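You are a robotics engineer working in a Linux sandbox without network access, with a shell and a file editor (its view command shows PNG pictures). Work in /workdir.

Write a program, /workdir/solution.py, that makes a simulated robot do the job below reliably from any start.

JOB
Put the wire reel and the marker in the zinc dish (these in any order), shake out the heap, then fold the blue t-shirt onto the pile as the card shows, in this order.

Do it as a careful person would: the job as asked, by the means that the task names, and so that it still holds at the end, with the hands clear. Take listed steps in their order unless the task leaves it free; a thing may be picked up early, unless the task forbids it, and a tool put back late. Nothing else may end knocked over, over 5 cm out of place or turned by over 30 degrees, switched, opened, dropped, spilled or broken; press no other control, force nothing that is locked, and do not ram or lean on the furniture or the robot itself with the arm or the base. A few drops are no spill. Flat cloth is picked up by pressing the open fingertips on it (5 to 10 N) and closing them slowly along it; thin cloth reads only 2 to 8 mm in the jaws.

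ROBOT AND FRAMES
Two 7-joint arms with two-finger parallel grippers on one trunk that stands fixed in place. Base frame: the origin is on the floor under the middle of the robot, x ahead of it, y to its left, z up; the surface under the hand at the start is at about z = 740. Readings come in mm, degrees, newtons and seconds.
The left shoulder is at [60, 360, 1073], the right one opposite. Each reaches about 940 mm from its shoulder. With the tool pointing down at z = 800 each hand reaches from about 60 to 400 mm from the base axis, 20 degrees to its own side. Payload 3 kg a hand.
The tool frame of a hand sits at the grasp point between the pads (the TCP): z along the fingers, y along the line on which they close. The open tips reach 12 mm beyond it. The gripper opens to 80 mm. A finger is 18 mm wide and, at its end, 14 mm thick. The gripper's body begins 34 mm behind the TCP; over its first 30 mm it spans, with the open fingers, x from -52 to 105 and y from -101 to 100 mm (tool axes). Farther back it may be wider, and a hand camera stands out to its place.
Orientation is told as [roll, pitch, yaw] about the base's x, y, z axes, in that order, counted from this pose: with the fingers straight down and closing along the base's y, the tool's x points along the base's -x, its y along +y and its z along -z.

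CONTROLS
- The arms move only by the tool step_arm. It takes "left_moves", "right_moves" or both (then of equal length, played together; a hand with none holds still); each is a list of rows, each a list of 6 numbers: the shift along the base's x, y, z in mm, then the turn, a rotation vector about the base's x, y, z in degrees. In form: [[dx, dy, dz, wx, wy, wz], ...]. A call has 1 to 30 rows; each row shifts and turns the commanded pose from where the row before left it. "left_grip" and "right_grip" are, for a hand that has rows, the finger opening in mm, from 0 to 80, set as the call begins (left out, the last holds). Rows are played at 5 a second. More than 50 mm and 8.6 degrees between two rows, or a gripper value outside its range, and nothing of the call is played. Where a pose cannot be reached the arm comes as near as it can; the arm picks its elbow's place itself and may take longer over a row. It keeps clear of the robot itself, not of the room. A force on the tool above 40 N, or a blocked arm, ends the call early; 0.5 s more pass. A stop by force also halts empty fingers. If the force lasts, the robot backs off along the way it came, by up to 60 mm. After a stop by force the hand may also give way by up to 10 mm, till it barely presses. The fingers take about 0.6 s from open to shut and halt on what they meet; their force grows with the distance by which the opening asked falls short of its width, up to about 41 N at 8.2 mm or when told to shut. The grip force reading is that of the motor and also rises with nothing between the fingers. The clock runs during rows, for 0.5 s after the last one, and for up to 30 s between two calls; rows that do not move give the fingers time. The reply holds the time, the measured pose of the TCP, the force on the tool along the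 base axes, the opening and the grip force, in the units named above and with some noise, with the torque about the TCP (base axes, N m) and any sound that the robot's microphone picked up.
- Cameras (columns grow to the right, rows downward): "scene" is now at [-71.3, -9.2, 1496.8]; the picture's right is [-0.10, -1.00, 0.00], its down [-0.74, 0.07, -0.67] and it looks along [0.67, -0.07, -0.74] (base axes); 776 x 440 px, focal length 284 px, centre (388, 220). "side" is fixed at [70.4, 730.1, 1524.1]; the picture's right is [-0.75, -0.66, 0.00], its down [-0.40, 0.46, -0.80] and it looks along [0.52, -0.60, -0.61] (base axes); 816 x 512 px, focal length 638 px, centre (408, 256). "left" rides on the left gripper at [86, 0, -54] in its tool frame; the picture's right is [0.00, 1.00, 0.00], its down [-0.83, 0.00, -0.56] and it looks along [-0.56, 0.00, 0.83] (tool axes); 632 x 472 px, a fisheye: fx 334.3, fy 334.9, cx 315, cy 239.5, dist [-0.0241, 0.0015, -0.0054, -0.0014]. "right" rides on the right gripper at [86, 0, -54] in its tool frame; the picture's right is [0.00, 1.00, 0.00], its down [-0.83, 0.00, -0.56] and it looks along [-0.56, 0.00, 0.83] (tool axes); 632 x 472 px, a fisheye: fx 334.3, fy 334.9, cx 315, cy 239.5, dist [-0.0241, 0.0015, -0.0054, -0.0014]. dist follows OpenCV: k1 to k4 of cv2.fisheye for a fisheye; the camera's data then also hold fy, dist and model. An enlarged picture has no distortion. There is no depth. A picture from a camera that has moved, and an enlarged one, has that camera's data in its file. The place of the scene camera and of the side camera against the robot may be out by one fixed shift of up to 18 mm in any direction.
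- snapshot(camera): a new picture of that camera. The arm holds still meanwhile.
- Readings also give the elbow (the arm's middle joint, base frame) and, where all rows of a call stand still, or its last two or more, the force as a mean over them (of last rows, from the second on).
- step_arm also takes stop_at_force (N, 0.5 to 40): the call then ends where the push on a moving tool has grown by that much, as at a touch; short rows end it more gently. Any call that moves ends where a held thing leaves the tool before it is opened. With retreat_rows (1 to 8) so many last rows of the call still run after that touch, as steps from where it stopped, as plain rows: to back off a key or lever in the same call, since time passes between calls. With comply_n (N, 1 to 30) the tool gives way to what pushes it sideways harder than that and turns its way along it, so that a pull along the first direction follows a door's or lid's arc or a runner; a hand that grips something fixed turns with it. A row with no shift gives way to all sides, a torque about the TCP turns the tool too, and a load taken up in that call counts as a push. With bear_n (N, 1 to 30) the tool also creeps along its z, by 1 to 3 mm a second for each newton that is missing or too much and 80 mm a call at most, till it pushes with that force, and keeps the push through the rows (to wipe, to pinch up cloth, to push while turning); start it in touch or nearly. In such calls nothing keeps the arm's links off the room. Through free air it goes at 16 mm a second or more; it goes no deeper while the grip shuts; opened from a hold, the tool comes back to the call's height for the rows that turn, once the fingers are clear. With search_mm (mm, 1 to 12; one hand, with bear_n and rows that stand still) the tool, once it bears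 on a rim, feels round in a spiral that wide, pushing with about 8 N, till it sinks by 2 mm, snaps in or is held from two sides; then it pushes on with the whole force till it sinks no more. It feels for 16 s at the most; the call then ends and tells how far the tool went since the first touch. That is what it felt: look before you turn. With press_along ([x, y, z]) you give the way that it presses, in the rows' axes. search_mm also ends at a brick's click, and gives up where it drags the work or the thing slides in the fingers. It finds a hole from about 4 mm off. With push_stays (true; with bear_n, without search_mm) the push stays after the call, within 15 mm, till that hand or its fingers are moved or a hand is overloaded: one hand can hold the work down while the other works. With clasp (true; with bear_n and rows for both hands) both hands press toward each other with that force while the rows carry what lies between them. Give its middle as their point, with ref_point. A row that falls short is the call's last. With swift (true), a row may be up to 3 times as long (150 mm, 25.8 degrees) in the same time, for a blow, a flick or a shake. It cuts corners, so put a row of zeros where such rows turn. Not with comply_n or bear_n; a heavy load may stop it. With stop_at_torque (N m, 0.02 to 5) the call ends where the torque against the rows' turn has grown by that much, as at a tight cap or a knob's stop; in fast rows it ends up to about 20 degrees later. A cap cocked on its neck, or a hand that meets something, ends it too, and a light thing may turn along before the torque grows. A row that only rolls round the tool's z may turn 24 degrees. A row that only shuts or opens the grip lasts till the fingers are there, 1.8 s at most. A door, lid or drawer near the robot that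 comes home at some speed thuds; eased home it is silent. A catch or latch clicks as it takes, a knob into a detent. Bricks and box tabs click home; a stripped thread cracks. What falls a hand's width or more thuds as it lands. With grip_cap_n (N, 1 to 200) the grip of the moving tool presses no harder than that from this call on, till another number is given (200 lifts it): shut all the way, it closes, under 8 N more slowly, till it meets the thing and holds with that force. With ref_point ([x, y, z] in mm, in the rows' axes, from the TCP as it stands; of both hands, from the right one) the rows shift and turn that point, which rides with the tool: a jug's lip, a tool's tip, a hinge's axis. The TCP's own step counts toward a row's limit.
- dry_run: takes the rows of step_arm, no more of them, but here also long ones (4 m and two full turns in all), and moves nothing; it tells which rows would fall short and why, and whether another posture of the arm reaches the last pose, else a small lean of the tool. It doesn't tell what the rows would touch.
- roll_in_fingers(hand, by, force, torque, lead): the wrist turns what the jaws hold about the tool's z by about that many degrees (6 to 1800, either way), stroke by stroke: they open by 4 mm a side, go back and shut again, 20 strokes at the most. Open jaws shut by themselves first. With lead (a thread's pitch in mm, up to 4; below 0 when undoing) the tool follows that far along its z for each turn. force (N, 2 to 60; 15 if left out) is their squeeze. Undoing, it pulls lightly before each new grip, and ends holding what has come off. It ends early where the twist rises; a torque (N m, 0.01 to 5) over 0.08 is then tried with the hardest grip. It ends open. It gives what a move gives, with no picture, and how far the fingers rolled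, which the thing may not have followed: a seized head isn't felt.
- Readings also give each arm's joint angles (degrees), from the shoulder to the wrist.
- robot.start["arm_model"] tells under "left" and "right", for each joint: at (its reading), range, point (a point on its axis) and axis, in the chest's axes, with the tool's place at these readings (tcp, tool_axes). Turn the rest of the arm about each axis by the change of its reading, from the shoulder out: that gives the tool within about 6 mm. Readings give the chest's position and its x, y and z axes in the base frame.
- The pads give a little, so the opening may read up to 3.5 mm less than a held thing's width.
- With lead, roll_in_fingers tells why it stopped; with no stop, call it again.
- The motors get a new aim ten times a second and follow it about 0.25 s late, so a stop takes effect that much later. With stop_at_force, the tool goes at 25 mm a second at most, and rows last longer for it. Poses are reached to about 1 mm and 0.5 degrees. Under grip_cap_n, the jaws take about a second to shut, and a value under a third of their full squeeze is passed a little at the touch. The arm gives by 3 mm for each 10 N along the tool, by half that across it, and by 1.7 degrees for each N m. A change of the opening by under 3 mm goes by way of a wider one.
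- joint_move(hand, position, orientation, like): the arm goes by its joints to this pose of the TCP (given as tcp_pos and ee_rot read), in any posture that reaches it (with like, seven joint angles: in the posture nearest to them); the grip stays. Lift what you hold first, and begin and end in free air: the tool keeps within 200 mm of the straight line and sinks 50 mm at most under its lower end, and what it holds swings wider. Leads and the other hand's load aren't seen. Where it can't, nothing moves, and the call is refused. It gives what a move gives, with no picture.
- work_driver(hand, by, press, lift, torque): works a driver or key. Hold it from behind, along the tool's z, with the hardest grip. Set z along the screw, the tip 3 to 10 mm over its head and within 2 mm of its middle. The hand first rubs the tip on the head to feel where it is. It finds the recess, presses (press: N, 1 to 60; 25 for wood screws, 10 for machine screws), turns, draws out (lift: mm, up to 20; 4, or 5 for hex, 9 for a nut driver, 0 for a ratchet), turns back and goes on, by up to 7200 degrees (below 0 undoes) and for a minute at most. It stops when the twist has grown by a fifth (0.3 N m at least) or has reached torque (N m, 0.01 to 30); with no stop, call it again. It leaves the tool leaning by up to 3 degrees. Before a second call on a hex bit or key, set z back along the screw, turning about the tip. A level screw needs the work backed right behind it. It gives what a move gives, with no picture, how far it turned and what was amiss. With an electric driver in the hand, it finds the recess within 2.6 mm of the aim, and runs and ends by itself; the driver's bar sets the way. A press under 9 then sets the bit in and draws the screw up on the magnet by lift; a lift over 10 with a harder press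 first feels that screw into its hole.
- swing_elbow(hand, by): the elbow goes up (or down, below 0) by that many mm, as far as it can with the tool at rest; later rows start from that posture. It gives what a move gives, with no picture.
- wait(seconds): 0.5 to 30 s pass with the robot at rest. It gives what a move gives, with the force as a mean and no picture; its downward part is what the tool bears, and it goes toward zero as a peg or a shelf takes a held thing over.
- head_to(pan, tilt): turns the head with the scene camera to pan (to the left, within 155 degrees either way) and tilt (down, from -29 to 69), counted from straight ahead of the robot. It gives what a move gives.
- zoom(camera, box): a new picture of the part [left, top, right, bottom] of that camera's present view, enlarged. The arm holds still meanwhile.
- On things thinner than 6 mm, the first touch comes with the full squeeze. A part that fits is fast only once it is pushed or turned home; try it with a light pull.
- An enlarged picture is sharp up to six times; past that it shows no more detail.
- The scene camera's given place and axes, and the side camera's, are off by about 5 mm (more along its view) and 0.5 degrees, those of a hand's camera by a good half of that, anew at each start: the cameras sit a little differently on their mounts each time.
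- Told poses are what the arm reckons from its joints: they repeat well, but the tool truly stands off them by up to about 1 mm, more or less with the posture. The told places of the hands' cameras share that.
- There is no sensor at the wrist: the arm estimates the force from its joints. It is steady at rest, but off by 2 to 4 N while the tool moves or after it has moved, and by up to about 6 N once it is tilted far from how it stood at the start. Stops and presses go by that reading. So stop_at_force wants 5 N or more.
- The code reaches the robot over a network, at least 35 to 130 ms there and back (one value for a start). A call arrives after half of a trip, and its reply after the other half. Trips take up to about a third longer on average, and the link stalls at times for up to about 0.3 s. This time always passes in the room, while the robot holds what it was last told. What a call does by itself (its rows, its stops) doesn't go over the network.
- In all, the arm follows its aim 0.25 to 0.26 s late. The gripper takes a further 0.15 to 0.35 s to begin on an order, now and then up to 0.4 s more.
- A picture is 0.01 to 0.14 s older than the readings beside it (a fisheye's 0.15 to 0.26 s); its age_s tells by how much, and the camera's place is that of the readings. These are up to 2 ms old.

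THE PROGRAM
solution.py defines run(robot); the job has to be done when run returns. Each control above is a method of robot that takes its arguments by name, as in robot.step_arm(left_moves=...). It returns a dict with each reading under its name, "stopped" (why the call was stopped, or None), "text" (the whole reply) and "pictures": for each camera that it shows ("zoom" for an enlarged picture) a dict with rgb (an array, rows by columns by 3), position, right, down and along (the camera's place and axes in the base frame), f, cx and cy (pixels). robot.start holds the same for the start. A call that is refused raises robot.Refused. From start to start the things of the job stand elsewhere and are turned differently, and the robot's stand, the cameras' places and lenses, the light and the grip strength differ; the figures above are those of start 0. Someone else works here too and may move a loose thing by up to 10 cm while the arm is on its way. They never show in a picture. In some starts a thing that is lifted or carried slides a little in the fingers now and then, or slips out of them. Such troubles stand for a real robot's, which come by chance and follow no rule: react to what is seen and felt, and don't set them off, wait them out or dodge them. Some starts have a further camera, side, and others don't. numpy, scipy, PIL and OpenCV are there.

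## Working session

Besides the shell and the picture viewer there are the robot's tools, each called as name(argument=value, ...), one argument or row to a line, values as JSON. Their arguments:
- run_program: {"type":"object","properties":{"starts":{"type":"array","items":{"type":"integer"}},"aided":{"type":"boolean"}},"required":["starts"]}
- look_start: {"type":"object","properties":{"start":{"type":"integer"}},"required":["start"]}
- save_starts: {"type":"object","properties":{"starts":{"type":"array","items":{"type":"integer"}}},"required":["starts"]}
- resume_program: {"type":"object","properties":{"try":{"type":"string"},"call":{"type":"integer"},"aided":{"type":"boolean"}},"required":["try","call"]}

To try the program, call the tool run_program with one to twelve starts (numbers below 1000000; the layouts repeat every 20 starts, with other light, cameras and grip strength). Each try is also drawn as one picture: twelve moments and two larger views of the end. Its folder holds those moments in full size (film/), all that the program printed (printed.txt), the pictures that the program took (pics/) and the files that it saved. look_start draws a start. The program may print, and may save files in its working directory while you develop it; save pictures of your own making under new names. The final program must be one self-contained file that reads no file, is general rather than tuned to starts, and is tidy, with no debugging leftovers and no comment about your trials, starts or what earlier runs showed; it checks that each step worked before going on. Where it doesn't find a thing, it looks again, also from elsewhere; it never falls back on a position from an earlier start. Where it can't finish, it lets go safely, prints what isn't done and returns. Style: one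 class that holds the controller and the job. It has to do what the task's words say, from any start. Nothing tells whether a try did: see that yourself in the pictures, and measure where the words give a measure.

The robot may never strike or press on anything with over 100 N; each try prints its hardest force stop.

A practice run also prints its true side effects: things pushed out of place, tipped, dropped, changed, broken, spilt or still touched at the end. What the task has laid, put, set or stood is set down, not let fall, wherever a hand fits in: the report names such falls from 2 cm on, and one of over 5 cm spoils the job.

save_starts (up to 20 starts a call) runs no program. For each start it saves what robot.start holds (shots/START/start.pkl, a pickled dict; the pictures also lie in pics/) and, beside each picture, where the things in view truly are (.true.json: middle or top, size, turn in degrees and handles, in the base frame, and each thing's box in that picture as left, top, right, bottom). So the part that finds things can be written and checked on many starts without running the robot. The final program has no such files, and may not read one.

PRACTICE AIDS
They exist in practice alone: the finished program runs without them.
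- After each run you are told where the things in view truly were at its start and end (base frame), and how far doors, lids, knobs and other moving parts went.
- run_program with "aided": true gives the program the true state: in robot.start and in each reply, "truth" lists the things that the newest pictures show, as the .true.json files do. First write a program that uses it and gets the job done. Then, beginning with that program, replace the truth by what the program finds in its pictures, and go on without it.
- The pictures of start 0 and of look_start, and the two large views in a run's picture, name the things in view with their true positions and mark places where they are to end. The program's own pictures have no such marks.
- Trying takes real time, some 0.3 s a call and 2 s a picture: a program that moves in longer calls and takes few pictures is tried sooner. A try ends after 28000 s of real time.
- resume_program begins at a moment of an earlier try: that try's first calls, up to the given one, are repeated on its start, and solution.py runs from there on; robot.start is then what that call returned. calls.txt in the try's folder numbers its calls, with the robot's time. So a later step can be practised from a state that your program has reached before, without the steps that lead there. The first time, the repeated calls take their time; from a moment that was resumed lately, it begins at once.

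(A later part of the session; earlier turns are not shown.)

```bash
cd /workdir/dev; wc -l p/*.py; cat p/a_head.py; cat expJ.py
```

```text
  319 p/a_head.py
  258 p/b_motion.py
   92 p/c_things.py
  219 p/d_unfold.py
  205 p/e_fold.py
   31 p/z_debug.py
 1124 total
"""Clears the table, shakes out the blue t-shirt and folds it onto the pile.

Lengths are in mm and angles in degrees, in the base frame. A hand's pose is the vector
[x, y, z, yaw, lean_x, lean_y]: the tool turned by yaw about the vertical, and its fingers
then leant that many degrees toward +x and +y. Places on the shirt are (u, v): across from
its middle, and down from the neck points.
"""
import cv2
import numpy as np
from scipy import ndimage, optimize, stats
from scipy.spatial.transform import Rotation

HANDS = ('left', 'right')
SIDE = {'left': 1, 'right': -1}
OTHER = {'left': 'right', 'right': 'left'}
SHOULDER = {hand: np.array([60., 360. * side, 1073.]) for hand, side in SIDE.items()}
REST_JOINTS = [10, -33, 10, 100, 5, 113, 20]
SIDEWAYS_JOINTS = [0, 10, -10, 115, 95, 70, -115]
TABLE = 740.
TABLE_EDGE, FARTHEST = 245., 865.  # between these x cloth can be pinched up
UNDER_SHELF, CLEAR_OF_CARD = 1430., 820.  # the highest z at the back of the table, and the largest x beside the card
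MAX_TABLE_LEAN = 28.
HANG_X, HANG_Z, SPREAD_X = 600., 1640., 520.  # where one hand and two hands hold the shirt up
COLLAR_X = 180.  # where the neck lies while the shirt is folded, just over the table's edge

# The map of the table: cell size, and the place of every cell.
CELL = 2.5
CORNER = np.array([110., -1050.])
GRID = np.stack(np.meshgrid(np.arange(CORNER[0], 1050, CELL), np.arange(CORNER[1], 600, CELL), indexing='ij'), -1)

# Half the outline of a t-shirt that lies flat, from the back of the neck to the hem.
HALF_SHIRT = np.array([(0, 22), (45, 16), (76, 0), (95, 18), (216, 70), (369, 188), (280, 312), (245, 275), (245, 680)], float)
SHIRT = np.r_[HALF_SHIRT, HALF_SHIRT[:0:-1] * [-1, 1]]
SHIRT_LENGTH, HALF_WIDTH = 670., 236.
HALF_STRIP, FOLDED_LENGTH = 129., 360.  # where the side folds and the cross fold are made
DISH_SIZE = np.array([164., 134.])
PILE_SIZE, PILE_TOP = np.array([362., 278.]), 779.

# For each loose thing: its size from above, half its height, its hue against the wood, its place across the dish.
THINGS = {'wire reel': ((48, 48), 14, -127, 29), 'marker': ((111, 18), 9, -84, -27)}


class Failed(Exception):
    """A step could not be done."""


class Unseen(Failed):
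    """The shirt does not lie on the free part of the table."""


def unit(vector):
    return np.asarray(vector, float) / max(np.linalg.norm(vector), 1e-9)


def bearing(vector):
    return np.degrees(np.arctan2(vector[1], vector[0]))


def heading(angle):
    return np.array([np.cos(np.radians(angle)), np.sin(np.radians(angle))])


def wrap(angle, period=360.):
    return (angle + period / 2) % period - period / 2


def attitude(pose):
    return Rotation.from_rotvec([pose[5], -pose[4], 0], degrees=True) * Rotation.from_euler('z', pose[3], degrees=True)


def project(picture, points):
    """Pixels of points in a picture; NaN where they are out of view."""
    offset = np.asarray(points, float) - picture['position']
    x, y, z = (offset @ np.asarray(picture[axis], float) for axis in ('right', 'down', 'along'))
    radius = np.hypot(x, y) + 1e-9
    angle = np.arctan2(radius, z)
    if 'dist' in picture:
        spread = angle * np.polyval([*picture['dist'][::-1], 1], angle ** 2)
    else:
        spread = np.tan(angle)
    column = picture['cx'] + picture['f'] * spread * x / radius
    row = picture['cy'] + picture.get('fy', picture['f']) * spread * y / radius
    rows, columns = picture['rgb'].shape[:2]
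    seen = (angle < 1.02) & (column >= 0) & (column <= columns - 1) & (row >= 0) & (row <= rows - 1)
    return np.where(seen[..., None], np.stack([column, row], -1), np.nan)


def sample(picture, points):
    """Colours of a grid of points, and how far to trust each: not at all out of view or behind the open fingers."""
    pixels = np.nan_to_num(project(picture, points), nan=-9).astype(np.float32)
    rows, columns = picture['rgb'].shape[:2]
    margin = np.minimum(pixels, [columns, rows] - pixels).min(-1)
    if 'dist' in picture:
        across, down = np.moveaxis(pixels - [picture['cx'], picture['cy']], -1, 0)
        between = np.minimum(0.31 * picture['f'] - np.abs(across), 0.58 * picture['f'] - down)
        margin = np.minimum(margin, np.maximum(0.24 * picture['f'] - down, between))
    colours = cv2.remap(picture['rgb'], pixels[..., 0], pixels[..., 1], cv2.INTER_LINEAR)
    return colours.astype(np.float32), np.clip(margin / 20, 0, 1)


def at_height(points, z):
    return np.concatenate([points, np.full(points.shape[:-1] + (1,), z)], -1)


def tint(colours, channel, blur=1.):
    """Log ratio of the green (1) or blue (2) channel to the red one."""
    colours = cv2.GaussianBlur(colours, (0, 0), blur) + 3
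    return np.log(colours[..., channel] / colours[..., 0])


def to_cells(points):
    return (np.asarray(points, float) - CORNER) / CELL


def lookup(field, points):
    return ndimage.map_coordinates(field, np.moveaxis(to_cells(points), -1, 0), order=1, mode='nearest')


def region(polygon):
    """The map's cells inside a polygon."""
    mask = np.zeros(GRID.shape[:2], np.uint8)
    cv2.fillPoly(mask, [np.round(to_cells(polygon)[:, ::-1] * 8).astype(np.int32)], 1, shift=3)
    return mask > 0


def area(mask):
    return mask.sum() * CELL ** 2


def depth_inside(mask):
    """Distance of every cell from the mask's edge, negative outside."""
    inside, outside = (cv2.distanceTransform(m.astype(np.uint8), cv2.DIST_L2, 5) for m in (mask, ~mask))
    return CELL * np.where(mask, inside - 0.5, 0.5 - outside)


def blobs(mask):
    """The connected parts of a mask, largest first."""
    labels, count = ndimage.label(mask)
    sizes = np.bincount(labels.ravel())[1:]
    return [labels == k + 1 for k in np.argsort(-sizes)[:6]]


def resample(polygon, step):
    """Evenly spaced points round a closed polygon."""
    ring = np.r_[polygon, polygon[:1]]
    along = np.r_[0, np.cumsum(np.linalg.norm(np.diff(ring, axis=0), axis=1))]
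    marks = np.linspace(0, along[-1], max(8, int(along[-1] / step)), endpoint=False)
    return np.stack([np.interp(marks, along, ring[:, k]) for k in (0, 1)], 1)


def outline(mask, step=5.):
    """Points round a mask, anticlockwise."""
    contours = cv2.findContours(mask.astype(np.uint8), cv2.RETR_EXTERNAL, cv2.CHAIN_APPROX_NONE)[0]
    points = max(contours, key=len)[:, 0, ::-1] * CELL + CORNER
    points = resample(ndimage.gaussian_filter1d(points, 1.5, axis=0, mode='wrap'), step)
    return points if cv2.contourArea(points.astype(np.float32), True) > 0 else points[::-1]


def rectangle(mask):
    """Middle, size (long side first) and bearing of the long side of the smallest rectangle round a mask."""
    middle, size, angle = cv2.minAreaRect(outline(mask, 2.5).astype(np.float32))
    return np.array(middle), np.sort(size)[::-1], wrap(angle + 90 * (size[0] < size[1]), 180)


def box(middle, size, angle):
    """The corners of a rectangle."""
    return middle + np.array([(1, 1), (-1, 1), (-1, -1), (1, -1)]) * size / 2 @ [heading(angle), heading(angle + 90)]


def place(frame, points):
    """Table places of shirt places (u, v). A frame is x, y of the neck and the bearing from there to the hem."""
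    return frame[:2] + np.asarray(points, float) @ [heading(frame[2] + 90), heading(frame[2])]


def unplace(frame, points):
    return (np.asarray(points, float) - frame[:2]) @ np.transpose([heading(frame[2] + 90), heading(frame[2])])


def side_view(picture, top, width=210.):
    """Cloth that hangs from a point, seen on the upright plane through it: points, cloth mask, mask of what is in view."""
    across = heading(bearing(top - picture['position']) + 90)
    heights, offsets = np.meshgrid(np.arange(top[2] + 30, TABLE - 120, -3.), np.arange(-width, width, 3.), indexing='ij')
    points = np.dstack([top[:2] + offsets[..., None] * across, heights])
    colours, weight = sample(picture, points)
    seen = ndimage.binary_erosion(weight > 0, iterations=2, border_value=1)
    blue, bright = tint(colours, 2, 0.8), colours.mean(-1)
    core = seen & (np.abs(offsets) < width - 130) & (bright < np.percentile(bright[seen], 70))
    if core.sum() < 50:
        return points, np.zeros_like(seen), seen
    cloth, room = np.percentile(blue[core], 90), np.percentile(blue[seen], 25)
    darkness = np.log((np.median(bright[seen & (blue < room + 0.1)]) + 3) / (bright + 3))
    mask = seen & ((blue - room) / max(cloth - room, 0.4) + 0.45 * np.clip(darkness, -1, 0.8) > 0.6) & (bright < 205)
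    parts = blobs(ndimage.binary_opening(mask)) or [mask]
    mask = max(parts, key=lambda part: (part & core).sum())
    return points, ndimage.binary_fill_holes(mask), seen


def lowest(points, mask, seen):
    """The lowest point of hanging cloth."""
    rows = np.flatnonzero(mask.any(1))[-3:]
    if not len(rows):
        raise Failed('the hanging shirt is not in sight')
    return points[rows][mask[rows]].mean(0)


def print_mask(colours, cloth):
    """Where the light print shows on the dark cloth."""
    red = cv2.GaussianBlur(colours[..., 0], (0, 0), 1.)
    around = ndimage.median_filter(red[::4, ::4], 9).repeat(4, 0).repeat(4, 1)[:red.shape[0], :red.shape[1]]
    return ndimage.binary_erosion(cloth, iterations=5) & (red > 1.5 * around + 8)


def fit_collar(mask):
    """The frame in which the neck and shoulders of a flat shirt fit the mask's outline best, and how far off they are on average."""
    depth, edge, rim = depth_inside(mask), outline(mask, 15.), resample(SHIRT, 8.)
    rim = rim[rim[:, 1] < 66]

    def misses(frame):
        points = place(frame, rim)
        return np.where(points[:, 0] > TABLE_EDGE + 8, lookup(depth, points), 25.)

    # First guesses put the middle of the neck at each point of the edge in turn.
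    angles = bearing((np.roll(edge, -9, 0) - np.roll(edge, 9, 0)).T) + 90
    guesses = [np.r_[point - HALF_SHIRT[0, 1] * heading(angle), angle] for point, angle in zip(edge, angles)]
    guesses.sort(key=lambda frame: np.minimum(np.abs(misses(frame)), 30).mean())
    best = min((optimize.least_squares(misses, guess, loss='cauchy', f_scale=5., x_scale=[1, 1, 0.2], max_nfev=30)
                for guess in guesses[:12]), key=lambda result: result.cost)
    return best.x, np.minimum(np.abs(best.fun), 30).mean()


def free_sleeve(mask):
    """For a shirt that lies doubled between a shoulder and the hem: the hand at its blunter end, and the far corner next to that."""
    edge = outline(mask)
    ends = edge[[edge[:, 1].argmax(), edge[:, 1].argmin()]]
    hand = HANDS[np.argmax([(np.linalg.norm(GRID[mask] - end, axis=1) < 130).sum() for end in ends])]
    bend = wrap(bearing((np.roll(edge, -8, 0) - edge).T) - bearing((edge - np.roll(edge, 8, 0)).T))
    depth = (edge[:, 0] - edge[:, 0].min()) * (edge[:, 0] < FARTHEST)
    corners = edge[(bend == ndimage.maximum_filter1d(bend, 15, mode='wrap')) & (bend > 50) & (depth > 0.65 * depth.max())]
    return hand, max(corners, key=lambda corner: corner[1] * SIDE[hand], default=edge[depth.argmax()])


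def extent(mask, frame, first, last):
    """How far the cloth reaches to the left and to the right (u), for each 10 mm between two v."""
    spots = np.stack(np.meshgrid(np.arange(-300, 301, 2.), np.arange(first, last, 10.)), -1)
    covered = np.where(lookup(mask.astype(float), place(frame, spots)) > 0.5, spots[..., 0], 0)
    return np.array([covered.max(1), covered.min(1)])


def far_edge(mask, frame, across):
    """How far the cloth reaches toward the hem (v) at some u."""
    spots = unplace(frame, GRID[mask])
    return np.array([spots[np.abs(spots[:, 0] - u) < 12, 1].max(initial=0) for u in across])


def crossings(blueness, frame, starts, way):
    """For lines that run one way from places (u, v): after how many mm the cloth gives way to bare table; NaN where that is hidden."""
    steps = np.arange(0, 220, 2.)
    inner, outer = (lookup(blueness, place(frame, starts[:, None] + np.outer(steps + by, way))) for by in (-8, 8))
    return np.array([steps[row].mean() if row.any() else np.nan for row in (inner > 0.7) & (outer < 0.3)])


def outermost(mask, frame, hand, slant, first, last):
    """The place (u, v) between two v where the outline reaches farthest out on a hand's side, counting v in by slant."""
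    spots = unplace(frame, outline(mask))
    return spots[np.argmax(spots @ [SIDE[hand], slant] - 1e3 * ((spots[:, 1] < first) | (spots[:, 1] > last)))]


def inward(mask, point):
    """The direction from a point at the cloth's edge into the cloth."""
    near = mask & (np.linalg.norm(GRID - point, axis=-1) < 70)
    return unit(GRID[near].mean(0) - point) if near.any() else np.zeros(2)


def find_dish(blueness):
    """Middle and bearing of the long side of the grey rectangle that stands out best from the wood, or None."""
    grey = np.interp(blueness, [0.08, 0.25, 0.7, 0.85], [0, 1, 1, 0])
    grey[ndimage.binary_dilation(blueness < -0.5, iterations=4)] = 0.8
    offsets = np.stack(np.mgrid[-56:57, -56:57], -1) * CELL
    in_reach = (np.linalg.norm(GRID - SHOULDER['right'][:2], axis=-1) < 860) & (np.abs(GRID[..., 0] - 575) < 265)
    best = (0.45, None)
    for angle in range(0, 180, 5):
        beyond = (np.abs(offsets @ np.transpose([heading(angle), heading(angle + 90)])) - DISH_SIZE / 2 - 4).max(-1)
        inside, ring = (beyond <= 0) & (beyond > -40), (beyond > 0) & (beyond < 22)
        score = cv2.filter2D(grey.astype(np.float32), -1, inside / inside.sum() - ring / ring.sum()) * in_reach
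        best = max(best, (score.max(), (GRID[np.unravel_index(score.argmax(), score.shape)], angle)), key=lambda entry: entry[0])
    return best[1]


def find_pile(blueness):
    """The rectangle round the blue patch that is most like a folded shirt, or None."""
    parts = [ndimage.binary_fill_holes(part) for part in blobs(ndimage.binary_opening((blueness > 0.7) & (GRID[..., 0] > TABLE_EDGE), iterations=3))]
    fits = [(np.abs(rectangle(part)[1] / PILE_SIZE - 1).sum() + 2 * abs(area(part) / PILE_SIZE.prod() - 0.95), rectangle(part)) for part in parts]
    return min([fit for fit in fits if fit[0] < 0.7], key=lambda fit: fit[0], default=(0, None))[1]


def find_thing(name, colours, blueness):
    """The rectangle round a loose thing in a top view, or None."""
    size, _, hue, _ = THINGS[name]
    wood = (np.abs(blueness) < 0.12) & (colours.min(-1) > 10)
    green, blue = (tint(colours, channel, 0.6) for channel in (1, 2))
    chroma = np.stack([green, blue - green], -1)
    chroma -= np.median(chroma[wood], 0)
    strength, off_hue = chroma @ heading(hue), np.abs(chroma @ heading(hue + 90))
    vivid = (strength > 0.24) & (off_hue < 0.38 * strength) & (GRID[..., 0] > TABLE_EDGE) & (GRID[..., 1] < 480)
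    fits = []
    for part in blobs(ndimage.binary_opening(ndimage.binary_closing(vivid, iterations=3), iterations=2)):
        peak = np.percentile(strength[part], 75)
        core = ndimage.binary_closing(part & (strength > 0.45 * peak), iterations=3)
        if core.sum() > 50:
            fits.append((np.abs(rectangle(core)[1] - size).sum() / 40 + 0.35 / peak, rectangle(core)))
    return min([fit for fit in fits if fit[0] < 2], key=lambda fit: fit[0], default=(0, None))[1]


def meet(rays):
    """The point nearest to some rays (origin, point on it), and its largest distance from them."""
    planes = [np.eye(3) - np.outer(unit(point - origin), unit(point - origin)) for origin, point in rays]
    nearest = np.linalg.lstsq(sum(planes), sum(plane @ ray[0] for plane, ray in zip(planes, rays)), rcond=None)[0]
    return nearest, max(np.linalg.norm(plane @ (nearest - ray[0])) for plane, ray in zip(planes, rays))

def setup(j,k):
    j.sleeving=[(20,210,255),(12,170,230)][k%2]
    j.touches=5;j.narrow=193;j.stack=8
    j.depth=[30,42,0,30,42,30][k%6]
    j.stages=[(1,2/3,1/3),(1,)][(k//3+k//6)%2]
    P('VAR',j.sleeving,j.depth,len(j.stages))
def run(robot):
    r=Spy(robot);j=Job(r);st=KEY[tuple(robot.start['left_tcp_pos'])];r.cap=5200
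    setup(j,ORDER.index(st) if st in ORDER else st)
    try:
        j.survey(j.clear_table());y=None
        while 1:
            r.cap=5200;F=j.shake_out();P('FLAT',F);r.cap=7700
            try:
                j.fold_sides(F);j.fold_hem(F)
                j.look(TABLE+10);j.peek('left',np.array([400.,j.lane]),1150);j.rest()
                if y is None: y=j.measure_pile()[1]
                j.pull_pile(np.clip(F[1]-335,-400,-335))
                j.onto_pile(F);break
            except Failed as e: P('FAILED',e);j.put_down()
        j.overlook();j.peek('right',j.pile[0],1200)
        j.move({'left':[j.aim('left',j.pile[0]+[-20,330],z,-90,(0,-40)) for z in (1100,880)]});j.snapshot('left');j.rest()
        j.push_pile(y,795);j.overlook();P('DONE')
        if time.time()-r.t0<5000 and ORDER.index(st)%2==0: r.cap=time.time()-r.t0+900;j.off_pile();j.look()
    except Failed as e: P('FAILED',e)
    except TimeoutError: P('TIMEOUT')
ORDER=[18,7,5,17,0,8,2,3,15,10,1,4]
```

```bash
cd /workdir/dev; cat p/e_fold.py
```

```text
    # ---- folding ----

    def head_view(self, z):
        return self.top_view([self.snapshot('scene')], z)[1]

    def seen_sides(self, frame, first, last):
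        """How far the cloth reaches to the left and to the right (u) between two v, as the head sees it; NaN where an arm hides it."""
        blueness, sides = self.head_view(TABLE + 5), []
        for side in SIDE.values():
            reach = 70 + crossings(blueness, frame, np.array([(70 * side, v) for v in range(first, last, 10)]), (side, 0))
            P('      edges', side, np.nan_to_num(reach)[::2])
            sides.append(side * np.nanpercentile(reach, 20) if np.isfinite(reach).sum() > 3 else np.nan)
        return np.array(sides)

    def seen_skew(self, frame):
        """The slope dv/du of the cross fold as the head sees it between the wrists."""
        across = np.arange(-110, 111, 10.)
        reach = crossings(self.head_view(TABLE + 10), frame, np.array([(u, 250) for u in across]), (0, 1))
        seen = np.isfinite(reach)
        P('      fold', np.nan_to_num(reach + 250)[::2])
        return stats.theilslopes(reach[seen], across[seen])[0] if seen.sum() > 9 else 0.

    def turn_over(self, moves, closing, opening, surface=TABLE, height=26):
        """Pinches the shirt for each hand (point, way into the cloth, goal) and carries it over in an arc, to a height over the table."""
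        if not self.pinch({hand: (point, self.yaw_for(hand, point, closing), way) for hand, (point, way, _) in moves.items()}, opening, 1.5, surface):
            raise Failed('the shirt could not be pinched up for a fold')
        arcs = {}
        for hand, (point, _, goal) in moves.items():
            start, onward = self.pose(hand)[:2], unit(goal - point)
            goal = goal - (start - point) @ onward * onward
            rise = 0.36 * np.linalg.norm(goal - start)
            arcs[hand] = [self.aim(hand, start + (goal - start) * (1 - np.cos(t)) / 2, TABLE + max(height, 26 + rise * np.sin(t) ** 0.8))
                          for t in np.linspace(0, 3.1415, 9)[1:]]
        self.carry(arcs, 70)

    def draw(self, hand, shift, z):
        """Slowly draws on the cloth that a hand holds."""
        self.carry({hand: [self.aim(hand, self.pose(hand)[:2] + shift, z)]}, 25, pause=1)

    def fold_sleeve(self, frame, hand, scale):
        """Folds a sleeve in, and draws it on till the head sees the fold where it should be."""
        side = SIDE[hand]
        way = heading(frame[2] - 90 * side)
        u, v = outermost(self.look(), frame, hand, 0, *self.sleeving[1:]) - [self.sleeving[0] * side, 0]
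        P('   sleeve', hand, u, v)
        self.turn_over({hand: (place(frame, (u, v)), way, place(frame, (side * (2 * HALF_STRIP + 72) - u, v)))}, frame[2] + 90, 36, height=50)
        for _ in range(4):
            excess = side * np.polyval(scale, self.seen_sides(frame, 110, 340)[HANDS.index(hand)]) - HALF_STRIP - 5
            by = min(1.4 * np.nan_to_num(excess), 50, side * unplace(frame, self.pose(hand)[:2])[0] + 85)
            P('   excess', excess, by, unplace(frame, self.pose(hand)[:2]))
            if by < 7:
                break
            self.draw(hand, by * way, TABLE + 50)
        self.carry({hand: [self.aim(hand, self.pose(hand)[:2] + 5 * way, TABLE + 30)]})
        self.slip_off([hand], way)

    def fold_edge(self, frame, hand, mask, spot, flat_spot):
        """Folds in the bit of the edge that lies at a place (u, v), and lay at another while the shirt was flat."""
        point, side = place(frame, spot), SIDE[hand]
        way = inward(mask, point)
        u, v = unplace(frame, place(frame, flat_spot) + 15 * way)
        P('   corner', hand, spot, flat_spot)
        self.turn_over({hand: (point + 15 * way, way, place(frame, (side * (2 * HALF_STRIP + 32) - u, v)))}, 90, 34)
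        self.slip_off([hand], heading(frame[2] - 90 * side))

    def draw_in(self, frame, hand, spot):
        """Narrows the strip where its side bulges to a place (u, v), by drawing the flap on top farther in."""
        way = heading(frame[2] - 90 * SIDE[hand])
        point = place(frame, spot) + 36 * way
        P('   draw_in', hand, spot)
        if self.pinch({hand: (point, self.yaw_for(hand, point, frame[2] + 90), -way)}, 32, 1.2, TABLE + 4):
            self.draw(hand, (1.6 * (abs(spot[0]) - HALF_STRIP) + 4) * way, TABLE + 28)
            self.slip_off([hand], way, by=18)

    def fold_sides(self, frame):
        """Folds in the sleeves and the corners of the hem, and then straightens the sides."""
        flat = self.look()
        self.call('head_to', pan=0, tilt=55)
        sides = np.median(extent(flat, frame, 340, 480), axis=1)
        seen = self.seen_sides(frame, 340, 480)
        scale = np.polyfit(np.where(np.abs(seen - sides) < 45, seen, sides), sides, 1)
        P('   scale', sides, seen)
        for hand in HANDS:
            self.fold_sleeve(frame, hand, scale)
        last = {'left': 720, 'right': CLEAR_OF_CARD - frame[0]}
        for hand in HANDS:
            mask = self.look()
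            corner, flat_corner = (outermost(cloth, frame, hand, 0.5, 450, last[hand]) for cloth in (mask, flat))
            if abs(corner[0]) > HALF_STRIP + 6:
                self.fold_edge(frame, hand, mask, corner, flat_corner)
        for _ in range(self.touches):
            mask = self.look(TABLE + 6)
            P('   strip', *extent(mask, frame, 80, 680)[:, ::4])
            reach = ndimage.uniform_filter1d(np.abs(extent(mask, frame, 100, 640)), 3, axis=1)
            side, row = np.unravel_index(reach.argmax(), reach.shape)
            hand, spot = HANDS[side], np.array([SIDE[HANDS[side]] * reach.max(), np.clip(100 + 10 * row, 120, 610)])
            if reach.max() < HALF_STRIP + 10:
                break
            if reach.max() > HALF_STRIP + 48:
                self.fold_edge(frame, hand, mask, spot, spot)
            else:
                self.draw_in(frame, hand, spot)

    @staticmethod
    def far_points(mask, frame, half_span):
        """For each hand, a place (u, v) on the far edge of the folded shirt, as far from its middle as a function of its half width says."""
        end = far_edge(mask, frame, [0])[0]
        sides = np.median(extent(mask, frame, end - 90, end - 30), axis=1)
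        across = sides.mean() + half_span(np.ptp(sides) / 2) * np.array([1, -1])
        return dict(zip(HANDS, np.c_[across, far_edge(mask, frame, across - [10, -10])]))

    def fold_hem(self, frame):
        """Folds the hem up to the shoulders, and draws it on at one side till the head sees the fold square."""
        mask, back = self.look(TABLE + 5), -heading(frame[2])
        P('   strip', *extent(mask, frame, 80, 680)[:, ::4])
        ends = self.far_points(mask, frame, lambda half: max(113, half - 24))
        P('   hem', *ends.values())
        self.turn_over({hand: (place(frame, (u, v - 16)), back, place(frame, (u, 2 * FOLDED_LENGTH + 68 - (v - 16))))
                        for hand, (u, v) in ends.items()}, frame[2] + 90, 34, TABLE + 3, 38)
        skew = self.seen_skew(frame) * self.span()
        P('   skew', skew)
        if abs(skew) > 12:
            self.draw(HANDS[int(skew < 0)], min(1.4 * abs(skew), 40) * back, TABLE + 38)
        self.slip_off(HANDS, back)

    # ---- the pile ----

    def pile_view(self, z):
        """Colours and blueness round the pile, as seen from straight above it."""
        colours, blueness = self.top_view([self.peek('right', self.pile[0], 1200)], z)
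        return colours, blueness * (GRID[..., 1] < max(self.lane - HALF_STRIP - 30, self.pile[0][1] + 175))

    def measure_pile(self, z=PILE_TOP - 3):
        """Notes where the pile is."""
        found = find_pile(self.pile_view(z)[1]) or self.search('pile', lambda pictures: find_pile(self.top_view(pictures, z)[1] * (GRID[..., 1] < self.lane - 160)))
        P('   pile', *found)
        self.pile = found
        return found[0]

    def shove(self, y, **options):
        """Moves the right hand across to y against the pile, going on where the pile's rocking stops it."""
        for _ in range(8):
            if self.move({'right': [self.pose('right') + [0, y - self.pose('right')[1], 0, 0, 0, 0]]}, 10, **options):
                return
            if options:
                self.stand(['right'], 4, **options)

    def pull_pile(self, y):
        """Slides the pile toward the middle of the table under the fingertips, till both hands reach it."""
        for _ in range(6):
            middle = self.measure_pile()
            if middle[1] > y - 22:
                return
            pose = self.aim('right', middle + [10, 0], PILE_TOP + 24, 0, (-20, 0))
            self.move({'right': [pose + [0, 0, 120, 0, 0, 0], pose]}, 100, 70)
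            self.stand(['right'], 8, bear_n=18, press_along=[0, 0, -1])
            self.shove(y + 8, bear_n=18, press_along=[0, 0, -1])
            self.pile = self.pose('right')[:2] - [10, 10], *self.pile[1:]
            self.move({'right': [self.raised('right', 120)]})
        raise Failed('the pile could not be pulled into reach')

    def push_pile(self, y, z):
        """Pushes the pile back to its place by its side."""
        for _ in range(6):
            middle = self.measure_pile(z)
            if middle[1] < y + 15:
                return
            pose = self.aim('right', middle + [10, self.pile[1][1] / 2 + 36], TABLE + 16, 90, (0, -30))
            self.move({'right': [pose + [0, 0, 190, 0, 0, 0], pose + [0, 0, 30, 0, 0, 0]]}, 100, 78)
            self.move({'right': [pose]}, 15)
            self.shove(y + PILE_SIZE[1] / 2 + 21)
            self.pile = middle + [0, min(0, self.pose('right')[1] - pose[1] + 20)], *self.pile[1:]
            self.move({'right': [self.pose('right') + [0, 30, up, 0, 0, 0] for up in (0, 150)]})
        raise Failed('the pile is not back in its place')

    def onto_pile(self, frame):
        """Takes the packet by its fold, where the flaps lie inside it, and lays it over on the pile, collar first."""
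        mask, back = self.look(TABLE + 10), -heading(frame[2])
        ends = self.far_points(mask, frame, lambda half: np.clip(2 * half - self.narrow, 76, 105))
        P('   packet', *ends.values(), *extent(mask, frame, 80, 360)[:, ::3])
        edges = {hand: place(frame, end) for hand, end in ends.items()}
        if self.depth:
            held = self.scoop(edges, frame[2])
        else:
            held = self.pinch({hand: (edge + 10 * back, frame[2] - 90 * SIDE[hand], back) for hand, edge in edges.items()}, 50, 3., TABLE + 10)
        if not held:
            raise Failed('the folded shirt could not be picked up')
        length = np.mean([v for _, v in ends.values()]) + 10
        (x, y), (pile_x, pile_y) = (self.pose('left') + self.pose('right'))[:2] / 2, self.pile[0]
        near, high = pile_x - self.pile[1][0] / 2, PILE_TOP + length + 45
        start = min(near + length + 5, self.farthest(pile_y, high))
        P('   near', near, length, start)
        self.sweep(self.span(), [(x, y, 850, frame[2]), ((x + start) / 2, y, 1020, 0), (start, y, high, 0), (start, pile_y, high, 0)], 70, pause=1)
        self.snapshot('scene')
        self.lower(start, near + 28, pile_y, PILE_TOP + length - 30, PILE_TOP + 39, curve=1.2)
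        self.slip_off(HANDS, heading(180), 26, 32)

    def off_pile(self):
        """Takes the shirt off the pile by a shoulder, away from the dish, and opens it out."""
        point = self.pile[0] + [110, -60]
        if not self.pinch({'right': (point, self.yaw_for('right', point, 90), heading(150))}, 50, 2., PILE_TOP + 18):
            raise Failed('the shirt is neither on the table nor on the pile')
        self.carry({'right': [self.aim('right', point - [60, -20], 960), self.aim('right', (450, point[1] + 160), 1300)]})
        self.open_in_air('right', False)
```

```bash
cd /workdir/dev; cat p/b_motion.py p/c_things.py
```

```text
class Job:
    """The controller and the job."""

    def __init__(self, robot):
        self.robot = robot
        self.now = dict(robot.start)
        self.overview = None  # the pictures of the table, if nothing has moved since they were taken
        self.lane = 0.  # y of the strip of table in which the shirt is worked on
        self.taken = GRID[..., 0] < TABLE_EDGE  # cells in which the shirt is not looked for
        self.pile = None  # middle, size and bearing of the pile

    # ---- moving ----

    def call(self, name, **arguments):
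        reply = getattr(self.robot, name)(**arguments)
        self.now.update(reply)
        if name != 'snapshot':
            self.overview = None
        return reply

    def pose(self, hand):
        position = np.array(self.now[hand + '_tcp_pos'], float)
        turn = Rotation.from_euler('xyz', self.now[hand + '_ee_rot'], degrees=True)
        fingers = turn.apply([0, 0, -1])
        lean = unit(fingers[:2]) * np.degrees(np.arccos(np.clip(-fingers[2], -1, 1)))
        yaw = bearing((attitude([0, 0, 0, 0, *lean]).inv() * turn).apply([1, 0, 0]))
        outward = bearing(position - SHOULDER[hand])
        return np.r_[position, outward + wrap(yaw - outward), lean]

    def opening(self, hand):
        return self.now[hand + '_gripper_width']

    @staticmethod
    def strain(hand, position, leans):
        """For each lean (x, y) of the tool at a position, by how much the wrist is too far from the shoulder or too near it."""
        angles = np.linalg.norm(leans, axis=1) + 1e-9
        fingers = np.c_[leans * (np.sin(np.radians(angles)) / angles)[:, None], -np.cos(np.radians(angles))]
        flange = position - 210 * fingers - SHOULDER[hand]
        span = np.hypot((flange * fingers).sum(1), np.linalg.norm(np.cross(flange, fingers), axis=1) - 88)
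        return np.maximum(0, np.maximum(span - np.interp(angles, [0, MAX_TABLE_LEAN], [680, 706]), 238 - span))

    def lean_needed(self, hand, position):
        """The least lean away from the shoulder (toward it, if negative) that leaves the wrist well in reach."""
        leans = np.array(sorted(range(-40, 111, 2), key=abs), float)
        return leans[self.strain(hand, position, np.outer(leans, unit((position - SHOULDER[hand])[:2]))).argmin()]

    def aim(self, hand, point, z, yaw=None, lean=None):
        """A pose at a point of the table's map and a height, leaning as asked or as the reach needs."""
        position = np.r_[point[:2], z]
        if lean is None:
            lean = self.lean_needed(hand, position)
        if np.ndim(lean) == 0:
            lean = lean * unit((position - SHOULDER[hand])[:2])
        return np.r_[position, self.pose(hand)[3] if yaw is None else yaw, lean]

    def raised(self, hand, by):
        return self.pose(hand) + [0, 0, by, 0, 0, 0]

    def move(self, paths, step=100., grip=None, pause=0, **options):
        """Takes each hand through its poses in rows of at most step mm. Tells whether it went all the way."""
        paths = {hand: np.vstack([self.pose(hand), poses]) for hand, poses in paths.items()}
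        if not {'bear_n', 'stop_at_force'} & set(options):
            options['swift'] = True
        turn_step = 22. if 'swift' in options else 7.5
        rows = {hand: [] for hand in paths}
        for leg in range(max(map(len, paths.values())) - 1):
            ends = {hand: path[np.minimum([leg, leg + 1], len(path) - 1)] for hand, path in paths.items()}
            count = max(max(np.linalg.norm((b - a)[:3]) / step, np.linalg.norm((b - a)[3:]) / turn_step) for a, b in ends.values())
            for hand, (a, b) in ends.items():
                poses = np.linspace(a, b, max(1, int(np.ceil(count))) + 1)
                rows[hand] += [[*(q - p)[:3], *(attitude(q) * attitude(p).inv()).as_rotvec(degrees=True)] for p, q in zip(poses, poses[1:])]
        for hand in paths:
            rows[hand] = np.array(rows[hand] + [[0] * 6] * pause).tolist()
            width = grip.get(hand) if isinstance(grip, dict) else grip
            if width is not None:
                options[hand + '_grip'] = width
        for first in range(0, max(map(len, rows.values())), 30):
            if self.call('step_arm', **{hand + '_moves': rows[hand][first:first + 30] for hand in paths}, **options)['stopped']:
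                return False
        return all(np.linalg.norm((self.pose(hand) - path[-1])[:3]) < 25 for hand, path in paths.items())

    def repose(self, hand, pose, joints):
        """Takes a hand to a pose through free air, with the arm in the posture nearest to some joint angles."""
        try:
            self.call('joint_move', hand=hand, position=pose[:3].tolist(), like=joints,
                      orientation=attitude(pose).as_euler('xyz', degrees=True).tolist())
        except self.robot.Refused:
            P('   refused')
            self.move({hand: [pose]})

    def mind_elbow(self, hand):
        """Brings an elbow that has drifted toward the other arm back over the line from the shoulder to the hand."""
        pose = self.pose(hand)
        outward = bearing(pose[:3] - SHOULDER[hand])
        if (self.now[hand + '_elbow'] - SHOULDER[hand])[:2] @ heading(outward - 90 * SIDE[hand]) > 130:
            P('   elbow', hand, self.now[hand + '_elbow'])
            self.repose(hand, pose, [-SIDE[hand] * outward, 15, 0, 135, 0, 30, SIDE[hand] * (pose[3] - outward)])

    def carry(self, paths, step=100., **options):
        """A move during which the shirt has to stay in the hands that hold it."""
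        holding = [hand for hand in HANDS if self.holds([hand])]
        if not (holding and self.move(paths, step, **options) and self.holds(holding)):
            raise Failed('the shirt slipped out or the hand met something')

    def stand(self, hands, rows=1, grip=None, **options):
        """Rows without a shift, for the fingers or for bearing down."""
        for hand in hands:
            options[hand + '_moves'] = [[0] * 6] * rows
            if grip is not None:
                options[hand + '_grip'] = grip
        return self.call('step_arm', **options)

    def rest(self):
        """Brings both hands to where their cameras overlook the table."""
        goals = {hand: self.aim(hand, (330, self.lane + 210 * SIDE[hand]), 1400, 0, 0) for hand in HANDS}
        if any(np.abs(self.pose(hand) - goals[hand]).max() > 8 or self.opening(hand) < 75 for hand in HANDS):
            self.move({hand: [self.raised(hand, max(0, 880 - self.pose(hand)[2])), goals[hand]] for hand in HANDS}, 140, 80, pause=1)
        for hand in HANDS:
            if np.abs(np.subtract(self.now[hand + '_joint angles'], REST_JOINTS)).max() > 35:
                self.repose(hand, goals[hand], REST_JOINTS)

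    # ---- seeing ----

    def snapshot(self, camera):
        return self.call('snapshot', camera=camera)['pictures'][camera]

    @staticmethod
    def top_view(pictures, z=TABLE + 3):
        """The table from above: its colours, and each cell's blueness from 0 (bare wood) to 1 (the shirts)."""
        points = at_height(GRID, z)
        colours, blueness, total = 0, 0, 1e-12
        for picture in pictures:
            seen, weight = sample(picture, points)
            blue = tint(seen, 2)
            on_table = (weight > 0.5) & (GRID[..., 0] > 260) & (np.abs(GRID[..., 1] + 100) < 600)
            wood, shirt = np.percentile(blue[on_table], [25, 97])
            blue = (blue - wood) / max(shirt - wood, 0.6)
            weight = weight * (1000 / np.linalg.norm(points - picture['position'], axis=-1)) ** 12
            colours, blueness, total = colours + seen * weight[..., None], blueness + blue * weight, total + weight
        return (colours / total[..., None]).astype(np.float32), blueness / total

    def overlook(self):
        """The hands' pictures of the whole table."""
        self.rest()
        if not self.overview:
            self.overview = [self.snapshot(hand) for hand in HANDS]
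        return self.overview

    def peek(self, hand, point, z, yaw=0.):
        """A picture from close above a point, in which the fingers do not hide it."""
        self.move({hand: [self.aim(hand, point[:2] + (86 - 0.3 * (z + 54 - TABLE)) * heading(yaw), z, yaw)]}, 140, pause=1)
        return self.snapshot(hand)

    def search(self, what, finder):
        """What a finder makes of the hands' pictures, taken from further places till it finds something."""
        for point in (None, (480, -380), (600, 50), (650, -560)):
            found = finder(self.overlook() if point is None else [self.peek('right', np.array(point), 1220)])
            if found is not None:
                return found
        raise Failed(f'the {what} was not found')

    def look(self, z=TABLE + 3):
        """The cells that the shirt covers."""
        self.colours, blueness = self.top_view(self.overlook(), z)
        pile = region(box(self.pile[0], self.pile[1] + 40, self.pile[2]))
        cloth = ndimage.binary_opening((blueness > 0.7) & ~self.taken & ~pile, iterations=2)
        if area(cloth) < 15e3:
            raise Unseen('the shirt is not in sight')
        return ndimage.binary_fill_holes(blobs(cloth)[0])

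    # ---- handling cloth ----

    @staticmethod
    def tip_drop(pose, opening):
        """How far the lowest corner of the fingertips is under the TCP."""
        corners = [(x, y * (opening / 2 + 10), -12) for x in (-9, 9) for y in (-1, 1)]
        return -attitude(pose).apply(corners)[:, 2].min()

    @staticmethod
    def yaw_for(hand, point, closing, near=None):
        """Of the two yaws that close the fingers along a bearing, the one that suits the wrist or is nearer to a given one."""
        if near is None:
            near = 0.6 * bearing(point[:2] - SHOULDER[hand][:2]) - 12 * SIDE[hand]
        return near + wrap(closing + 90 - near, 180)

    def level_pose(self, hand, point, z, yaw):
        """The pose nearest to a yaw and to upright that reaches a point with both fingertips at the same height."""
        turns, leans = (grid.ravel() for grid in np.mgrid[-90:91:10, -34:23:2])
        vectors = (leans * heading(yaw + turns)).T
        best = np.argmin(np.abs(turns) / 3 + np.abs(leans) / 2 + 3 * self.strain(hand, np.r_[point, z], vectors))
        return np.r_[point, z, yaw + turns[best], vectors[best]]

    def press(self, poses, opening, surface):
        """Sets the open fingertips of each hand down on a surface and bears on them."""
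        afar = [hand for hand, pose in poses.items() if np.linalg.norm((self.pose(hand) - pose)[:3]) > 50]
        if afar:
            self.move({hand: [self.aim(hand, poses[hand], surface + 150, poses[hand][3])] for hand in afar}, 140, opening)
        for hand in afar:
            self.mind_elbow(hand)
        for pose in poses.values():
            pose[2] = surface + self.tip_drop(pose, opening) + 6
        self.move({hand: [pose + [0, 0, 30, 0, 0, 0], pose] for hand, pose in poses.items()}, 100, opening, pause=0 if afar else 1)
        for _ in range(3):
            self.stand(poses, 3, bear_n=7)
            if all(self.now[hand + '_wrist_force'][2] > 2.5 for hand in poses):
                return

    def pinch(self, spots, opening=40, least=2., surface=TABLE):
        """Pinches up the cloth at a spot (point, yaw, way into the cloth) for each hand. Tells whether all of them hold some."""
        missing = list(spots)
        for tries in range(3):
            self.press({hand: self.level_pose(hand, point + 8 * tries * way, surface + 17, yaw)
                        for hand, (point, yaw, way) in spots.items() if hand in missing}, opening + 6 * tries, surface)
            if self.stand(missing, 1, 0, bear_n=7)['stopped']:
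                self.stand(missing, 1, 0)
            missing = [hand for hand in missing if not self.holds([hand], least if tries < 2 else 1.2)]
            if not missing:
                return True
        self.let_go(spots)
        return False

    def scoop(self, edges, angle):
        """Takes all layers of a thick fold at a point of its edge for each hand; angle is the bearing out of the cloth.

        One finger pins the layers while the other comes along the table and pushes them up against it."""
        def pose(hand, opening, depth):
            lean = np.degrees(np.arcsin(self.stack / (opening + 14)))
            point = edges[hand] + (opening / 2 - depth + 0.2 * lean) * heading(angle)
            return np.r_[point, TABLE + 17, angle - 90 * SIDE[hand], -lean * heading(angle)]

        missing = list(edges)
        for depth in self.depth, self.depth + 12:
            openings = (depth + 12) * np.array(self.stages)
            self.press({hand: pose(hand, openings[0], depth) for hand in missing}, openings[0], TABLE + 2)
            for before, after in zip(openings, openings[1:]):
                self.move({hand: [self.pose(hand) + pose(hand, after, depth) - pose(hand, before, depth)] for hand in missing}, grip=after, bear_n=7)
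            if self.stand(missing, 1, 0, bear_n=7)['stopped']:
                self.stand(missing, 1, 0)
            missing = [hand for hand in missing if not self.holds([hand], 5.5)]
            if not missing:
                break
        return self.holds(edges, 2.5)

    def holds(self, hands, least=0.8):
        return all(least < self.opening(hand) < 27 for hand in hands)

    def let_go(self, hands, opening=40):
        """Opens the fingers and draws them out of the cloth."""
        self.stand(hands, 1, opening)
        self.move({hand: [self.aim(hand, self.pose(hand), self.pose(hand)[2] + 90)] for hand in hands})

    def slip_off(self, hands, onward, opening=18, by=28):
        """Lets go of an edge that trails from the fingers, going on the same way so that it falls flat."""
        self.stand(hands, 1, opening)
        poses = {hand: self.pose(hand) for hand in hands}
        self.move({hand: [np.r_[self.aim(hand, pose[:2] + by * onward, pose[2] + up)[:5], pose[5]] for up in (10, 90)] for hand, pose in poses.items()},
                  45, opening + 18)

    # ---- clearing the table ----

    def locate(self, name, pictures):
        """Where a loose thing is, and the bearing of its long side, or None."""
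        z = TABLE + THINGS[name][1]
        sightings = [(picture['position'], find_thing(name, *self.top_view([picture], z))) for picture in pictures]
        sightings = [(origin, found) for origin, found in sightings if found]
        if not sightings:
            return None
        point, miss = meet([(origin, np.r_[found[0], z]) for origin, found in sightings])
        if len(sightings) < 2 or miss > 20 or point[2] < z + 30:
            point = np.r_[sightings[-1][1][0], z]
        return point, sightings[-1][1][2]

    def pick(self, name, point, angle, clearance):
        """Takes a loose thing with the right hand, after a close look from where it is about to reach down."""
        length, width = THINGS[name][0]
        opening = min(80, width + clearance)
        for _ in range(4):
            yaw = self.yaw_for('right', point, angle + 90) if length > width else 0.
            self.move({'right': [self.aim('right', point, 1000, yaw)]}, 140, 80)
            found = find_thing(name, *self.top_view([self.peek('right', point, point[2] + 150, yaw)], point[2] + 5))
            if found is None:
                return False
            shift, point, angle = np.linalg.norm(found[0] - point[:2]), np.r_[found[0], point[2]], found[2]
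            if shift < 25:
                break
        yaw = self.yaw_for('right', point, angle + 90) if length > width else 0.
        goal = self.aim('right', point, point[2], yaw)
        goal[2] += self.tip_drop(goal, opening) + 3 - THINGS[name][1]
        self.move({'right': [goal + [0, 0, 70, 0, 0, 0], goal + [0, 0, 32, 0, 0, 0]]}, 60, opening)
        self.move({'right': [goal]}, 8, stop_at_force=10)
        if self.pose('right')[2] < goal[2] + 8:
            self.stand(['right'], 1, 0)
        if width - 22 < self.opening('right') < width + 12 and self.opening('right') > 8:
            return True
        self.let_go(['right'], opening)
        return False

    def put_in_dish(self, name, dish):
        """Carries the held thing to the dish, low over its rim, and sets it down in it. Tells whether that went well."""
        grasp, held = self.pose('right'), self.opening('right')
        yaw = self.yaw_for('right', dish[0], dish[1] + 90 * (THINGS[name][0][0] > THINGS[name][0][1]))

        def carried(poses, step, **options):
            self.move({'right': poses}, step, **options)
            return self.opening('right') > held - 9

        spot = dish[0] + THINGS[name][3] * heading(wrap(dish[1] + 90, 180))
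        goal = self.aim('right', spot, grasp[2], yaw, max(8, self.lean_needed('right', np.r_[spot, TABLE])))
        over = goal + [0, 0, 44, 0, 0, 0]
        beside = over + [-30, 170, 0, 0, 0, 0]
        high = max(950 if grasp[1] > beside[1] + 250 else 850, grasp[2] + 60)
        placed = carried([self.aim('right', grasp, high), self.aim('right', beside, high, yaw), beside], 80) and carried([over], 45)
        placed = placed and carried([goal], 6, stop_at_force=6) and self.pose('right')[2] < goal[2] + 20
        if not placed and self.opening('right') > 8:
            self.move({'right': [self.aim('right', self.pose('right'), over[2]), beside]}, 45)
            self.move({'right': [beside - [0, 0, 48, 0, 0, 0]]}, 6, stop_at_force=6)
        self.let_go(['right'], min(80, held + 13))
        return placed

    def clear_table(self):
        """Puts the loose things in the dish, till each has been set down there and is seen there."""
        def dish_in(pictures):
            return find_dish(self.top_view(pictures, TABLE + 13)[1])

        dish, unsettled = None, set()
        for _ in range(10):
            rough = self.search('dish', dish_in)
            if dish is None or np.linalg.norm(rough[0] - dish[0]) > 28:
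                dish = dish_in([self.peek('right', rough[0], 1060)]) or rough
            inside = depth_inside(region(box(dish[0], DISH_SIZE, dish[1])))
            for name in THINGS:
                point, angle = self.search(name, lambda pictures: self.locate(name, pictures))
                P('   thing', name, point, angle, dish[0], dish[1])
                in_dish = lookup(inside, [point[:2]])[0] > 0
                if name in unsettled or not in_dish:
                    unsettled.discard(name)
                    if self.pick(name, point + [0, 0, 4 * in_dish], angle, 18 if in_dish else 60) and not self.put_in_dish(name, dish):
                        unsettled.add(name)
                    break
            else:
                return dish
        raise Failed('the reel and the marker are not both in the dish')

    def survey(self, dish):
        """Notes where the pile is, and lays the lane for the shirt clear of it."""
        self.pile = self.search('pile', lambda pictures: find_pile(self.top_view(pictures, PILE_TOP - 8)[1]))
        self.lane = np.clip(box(*self.pile)[:, 1].max() + 515, -70, 0)
        behind_dish = (GRID[..., 0] > 830) & (GRID[..., 1] < dish[0][1] + 230)
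        self.taken |= region(box(dish[0], DISH_SIZE + 30, dish[1])) | behind_dish
```

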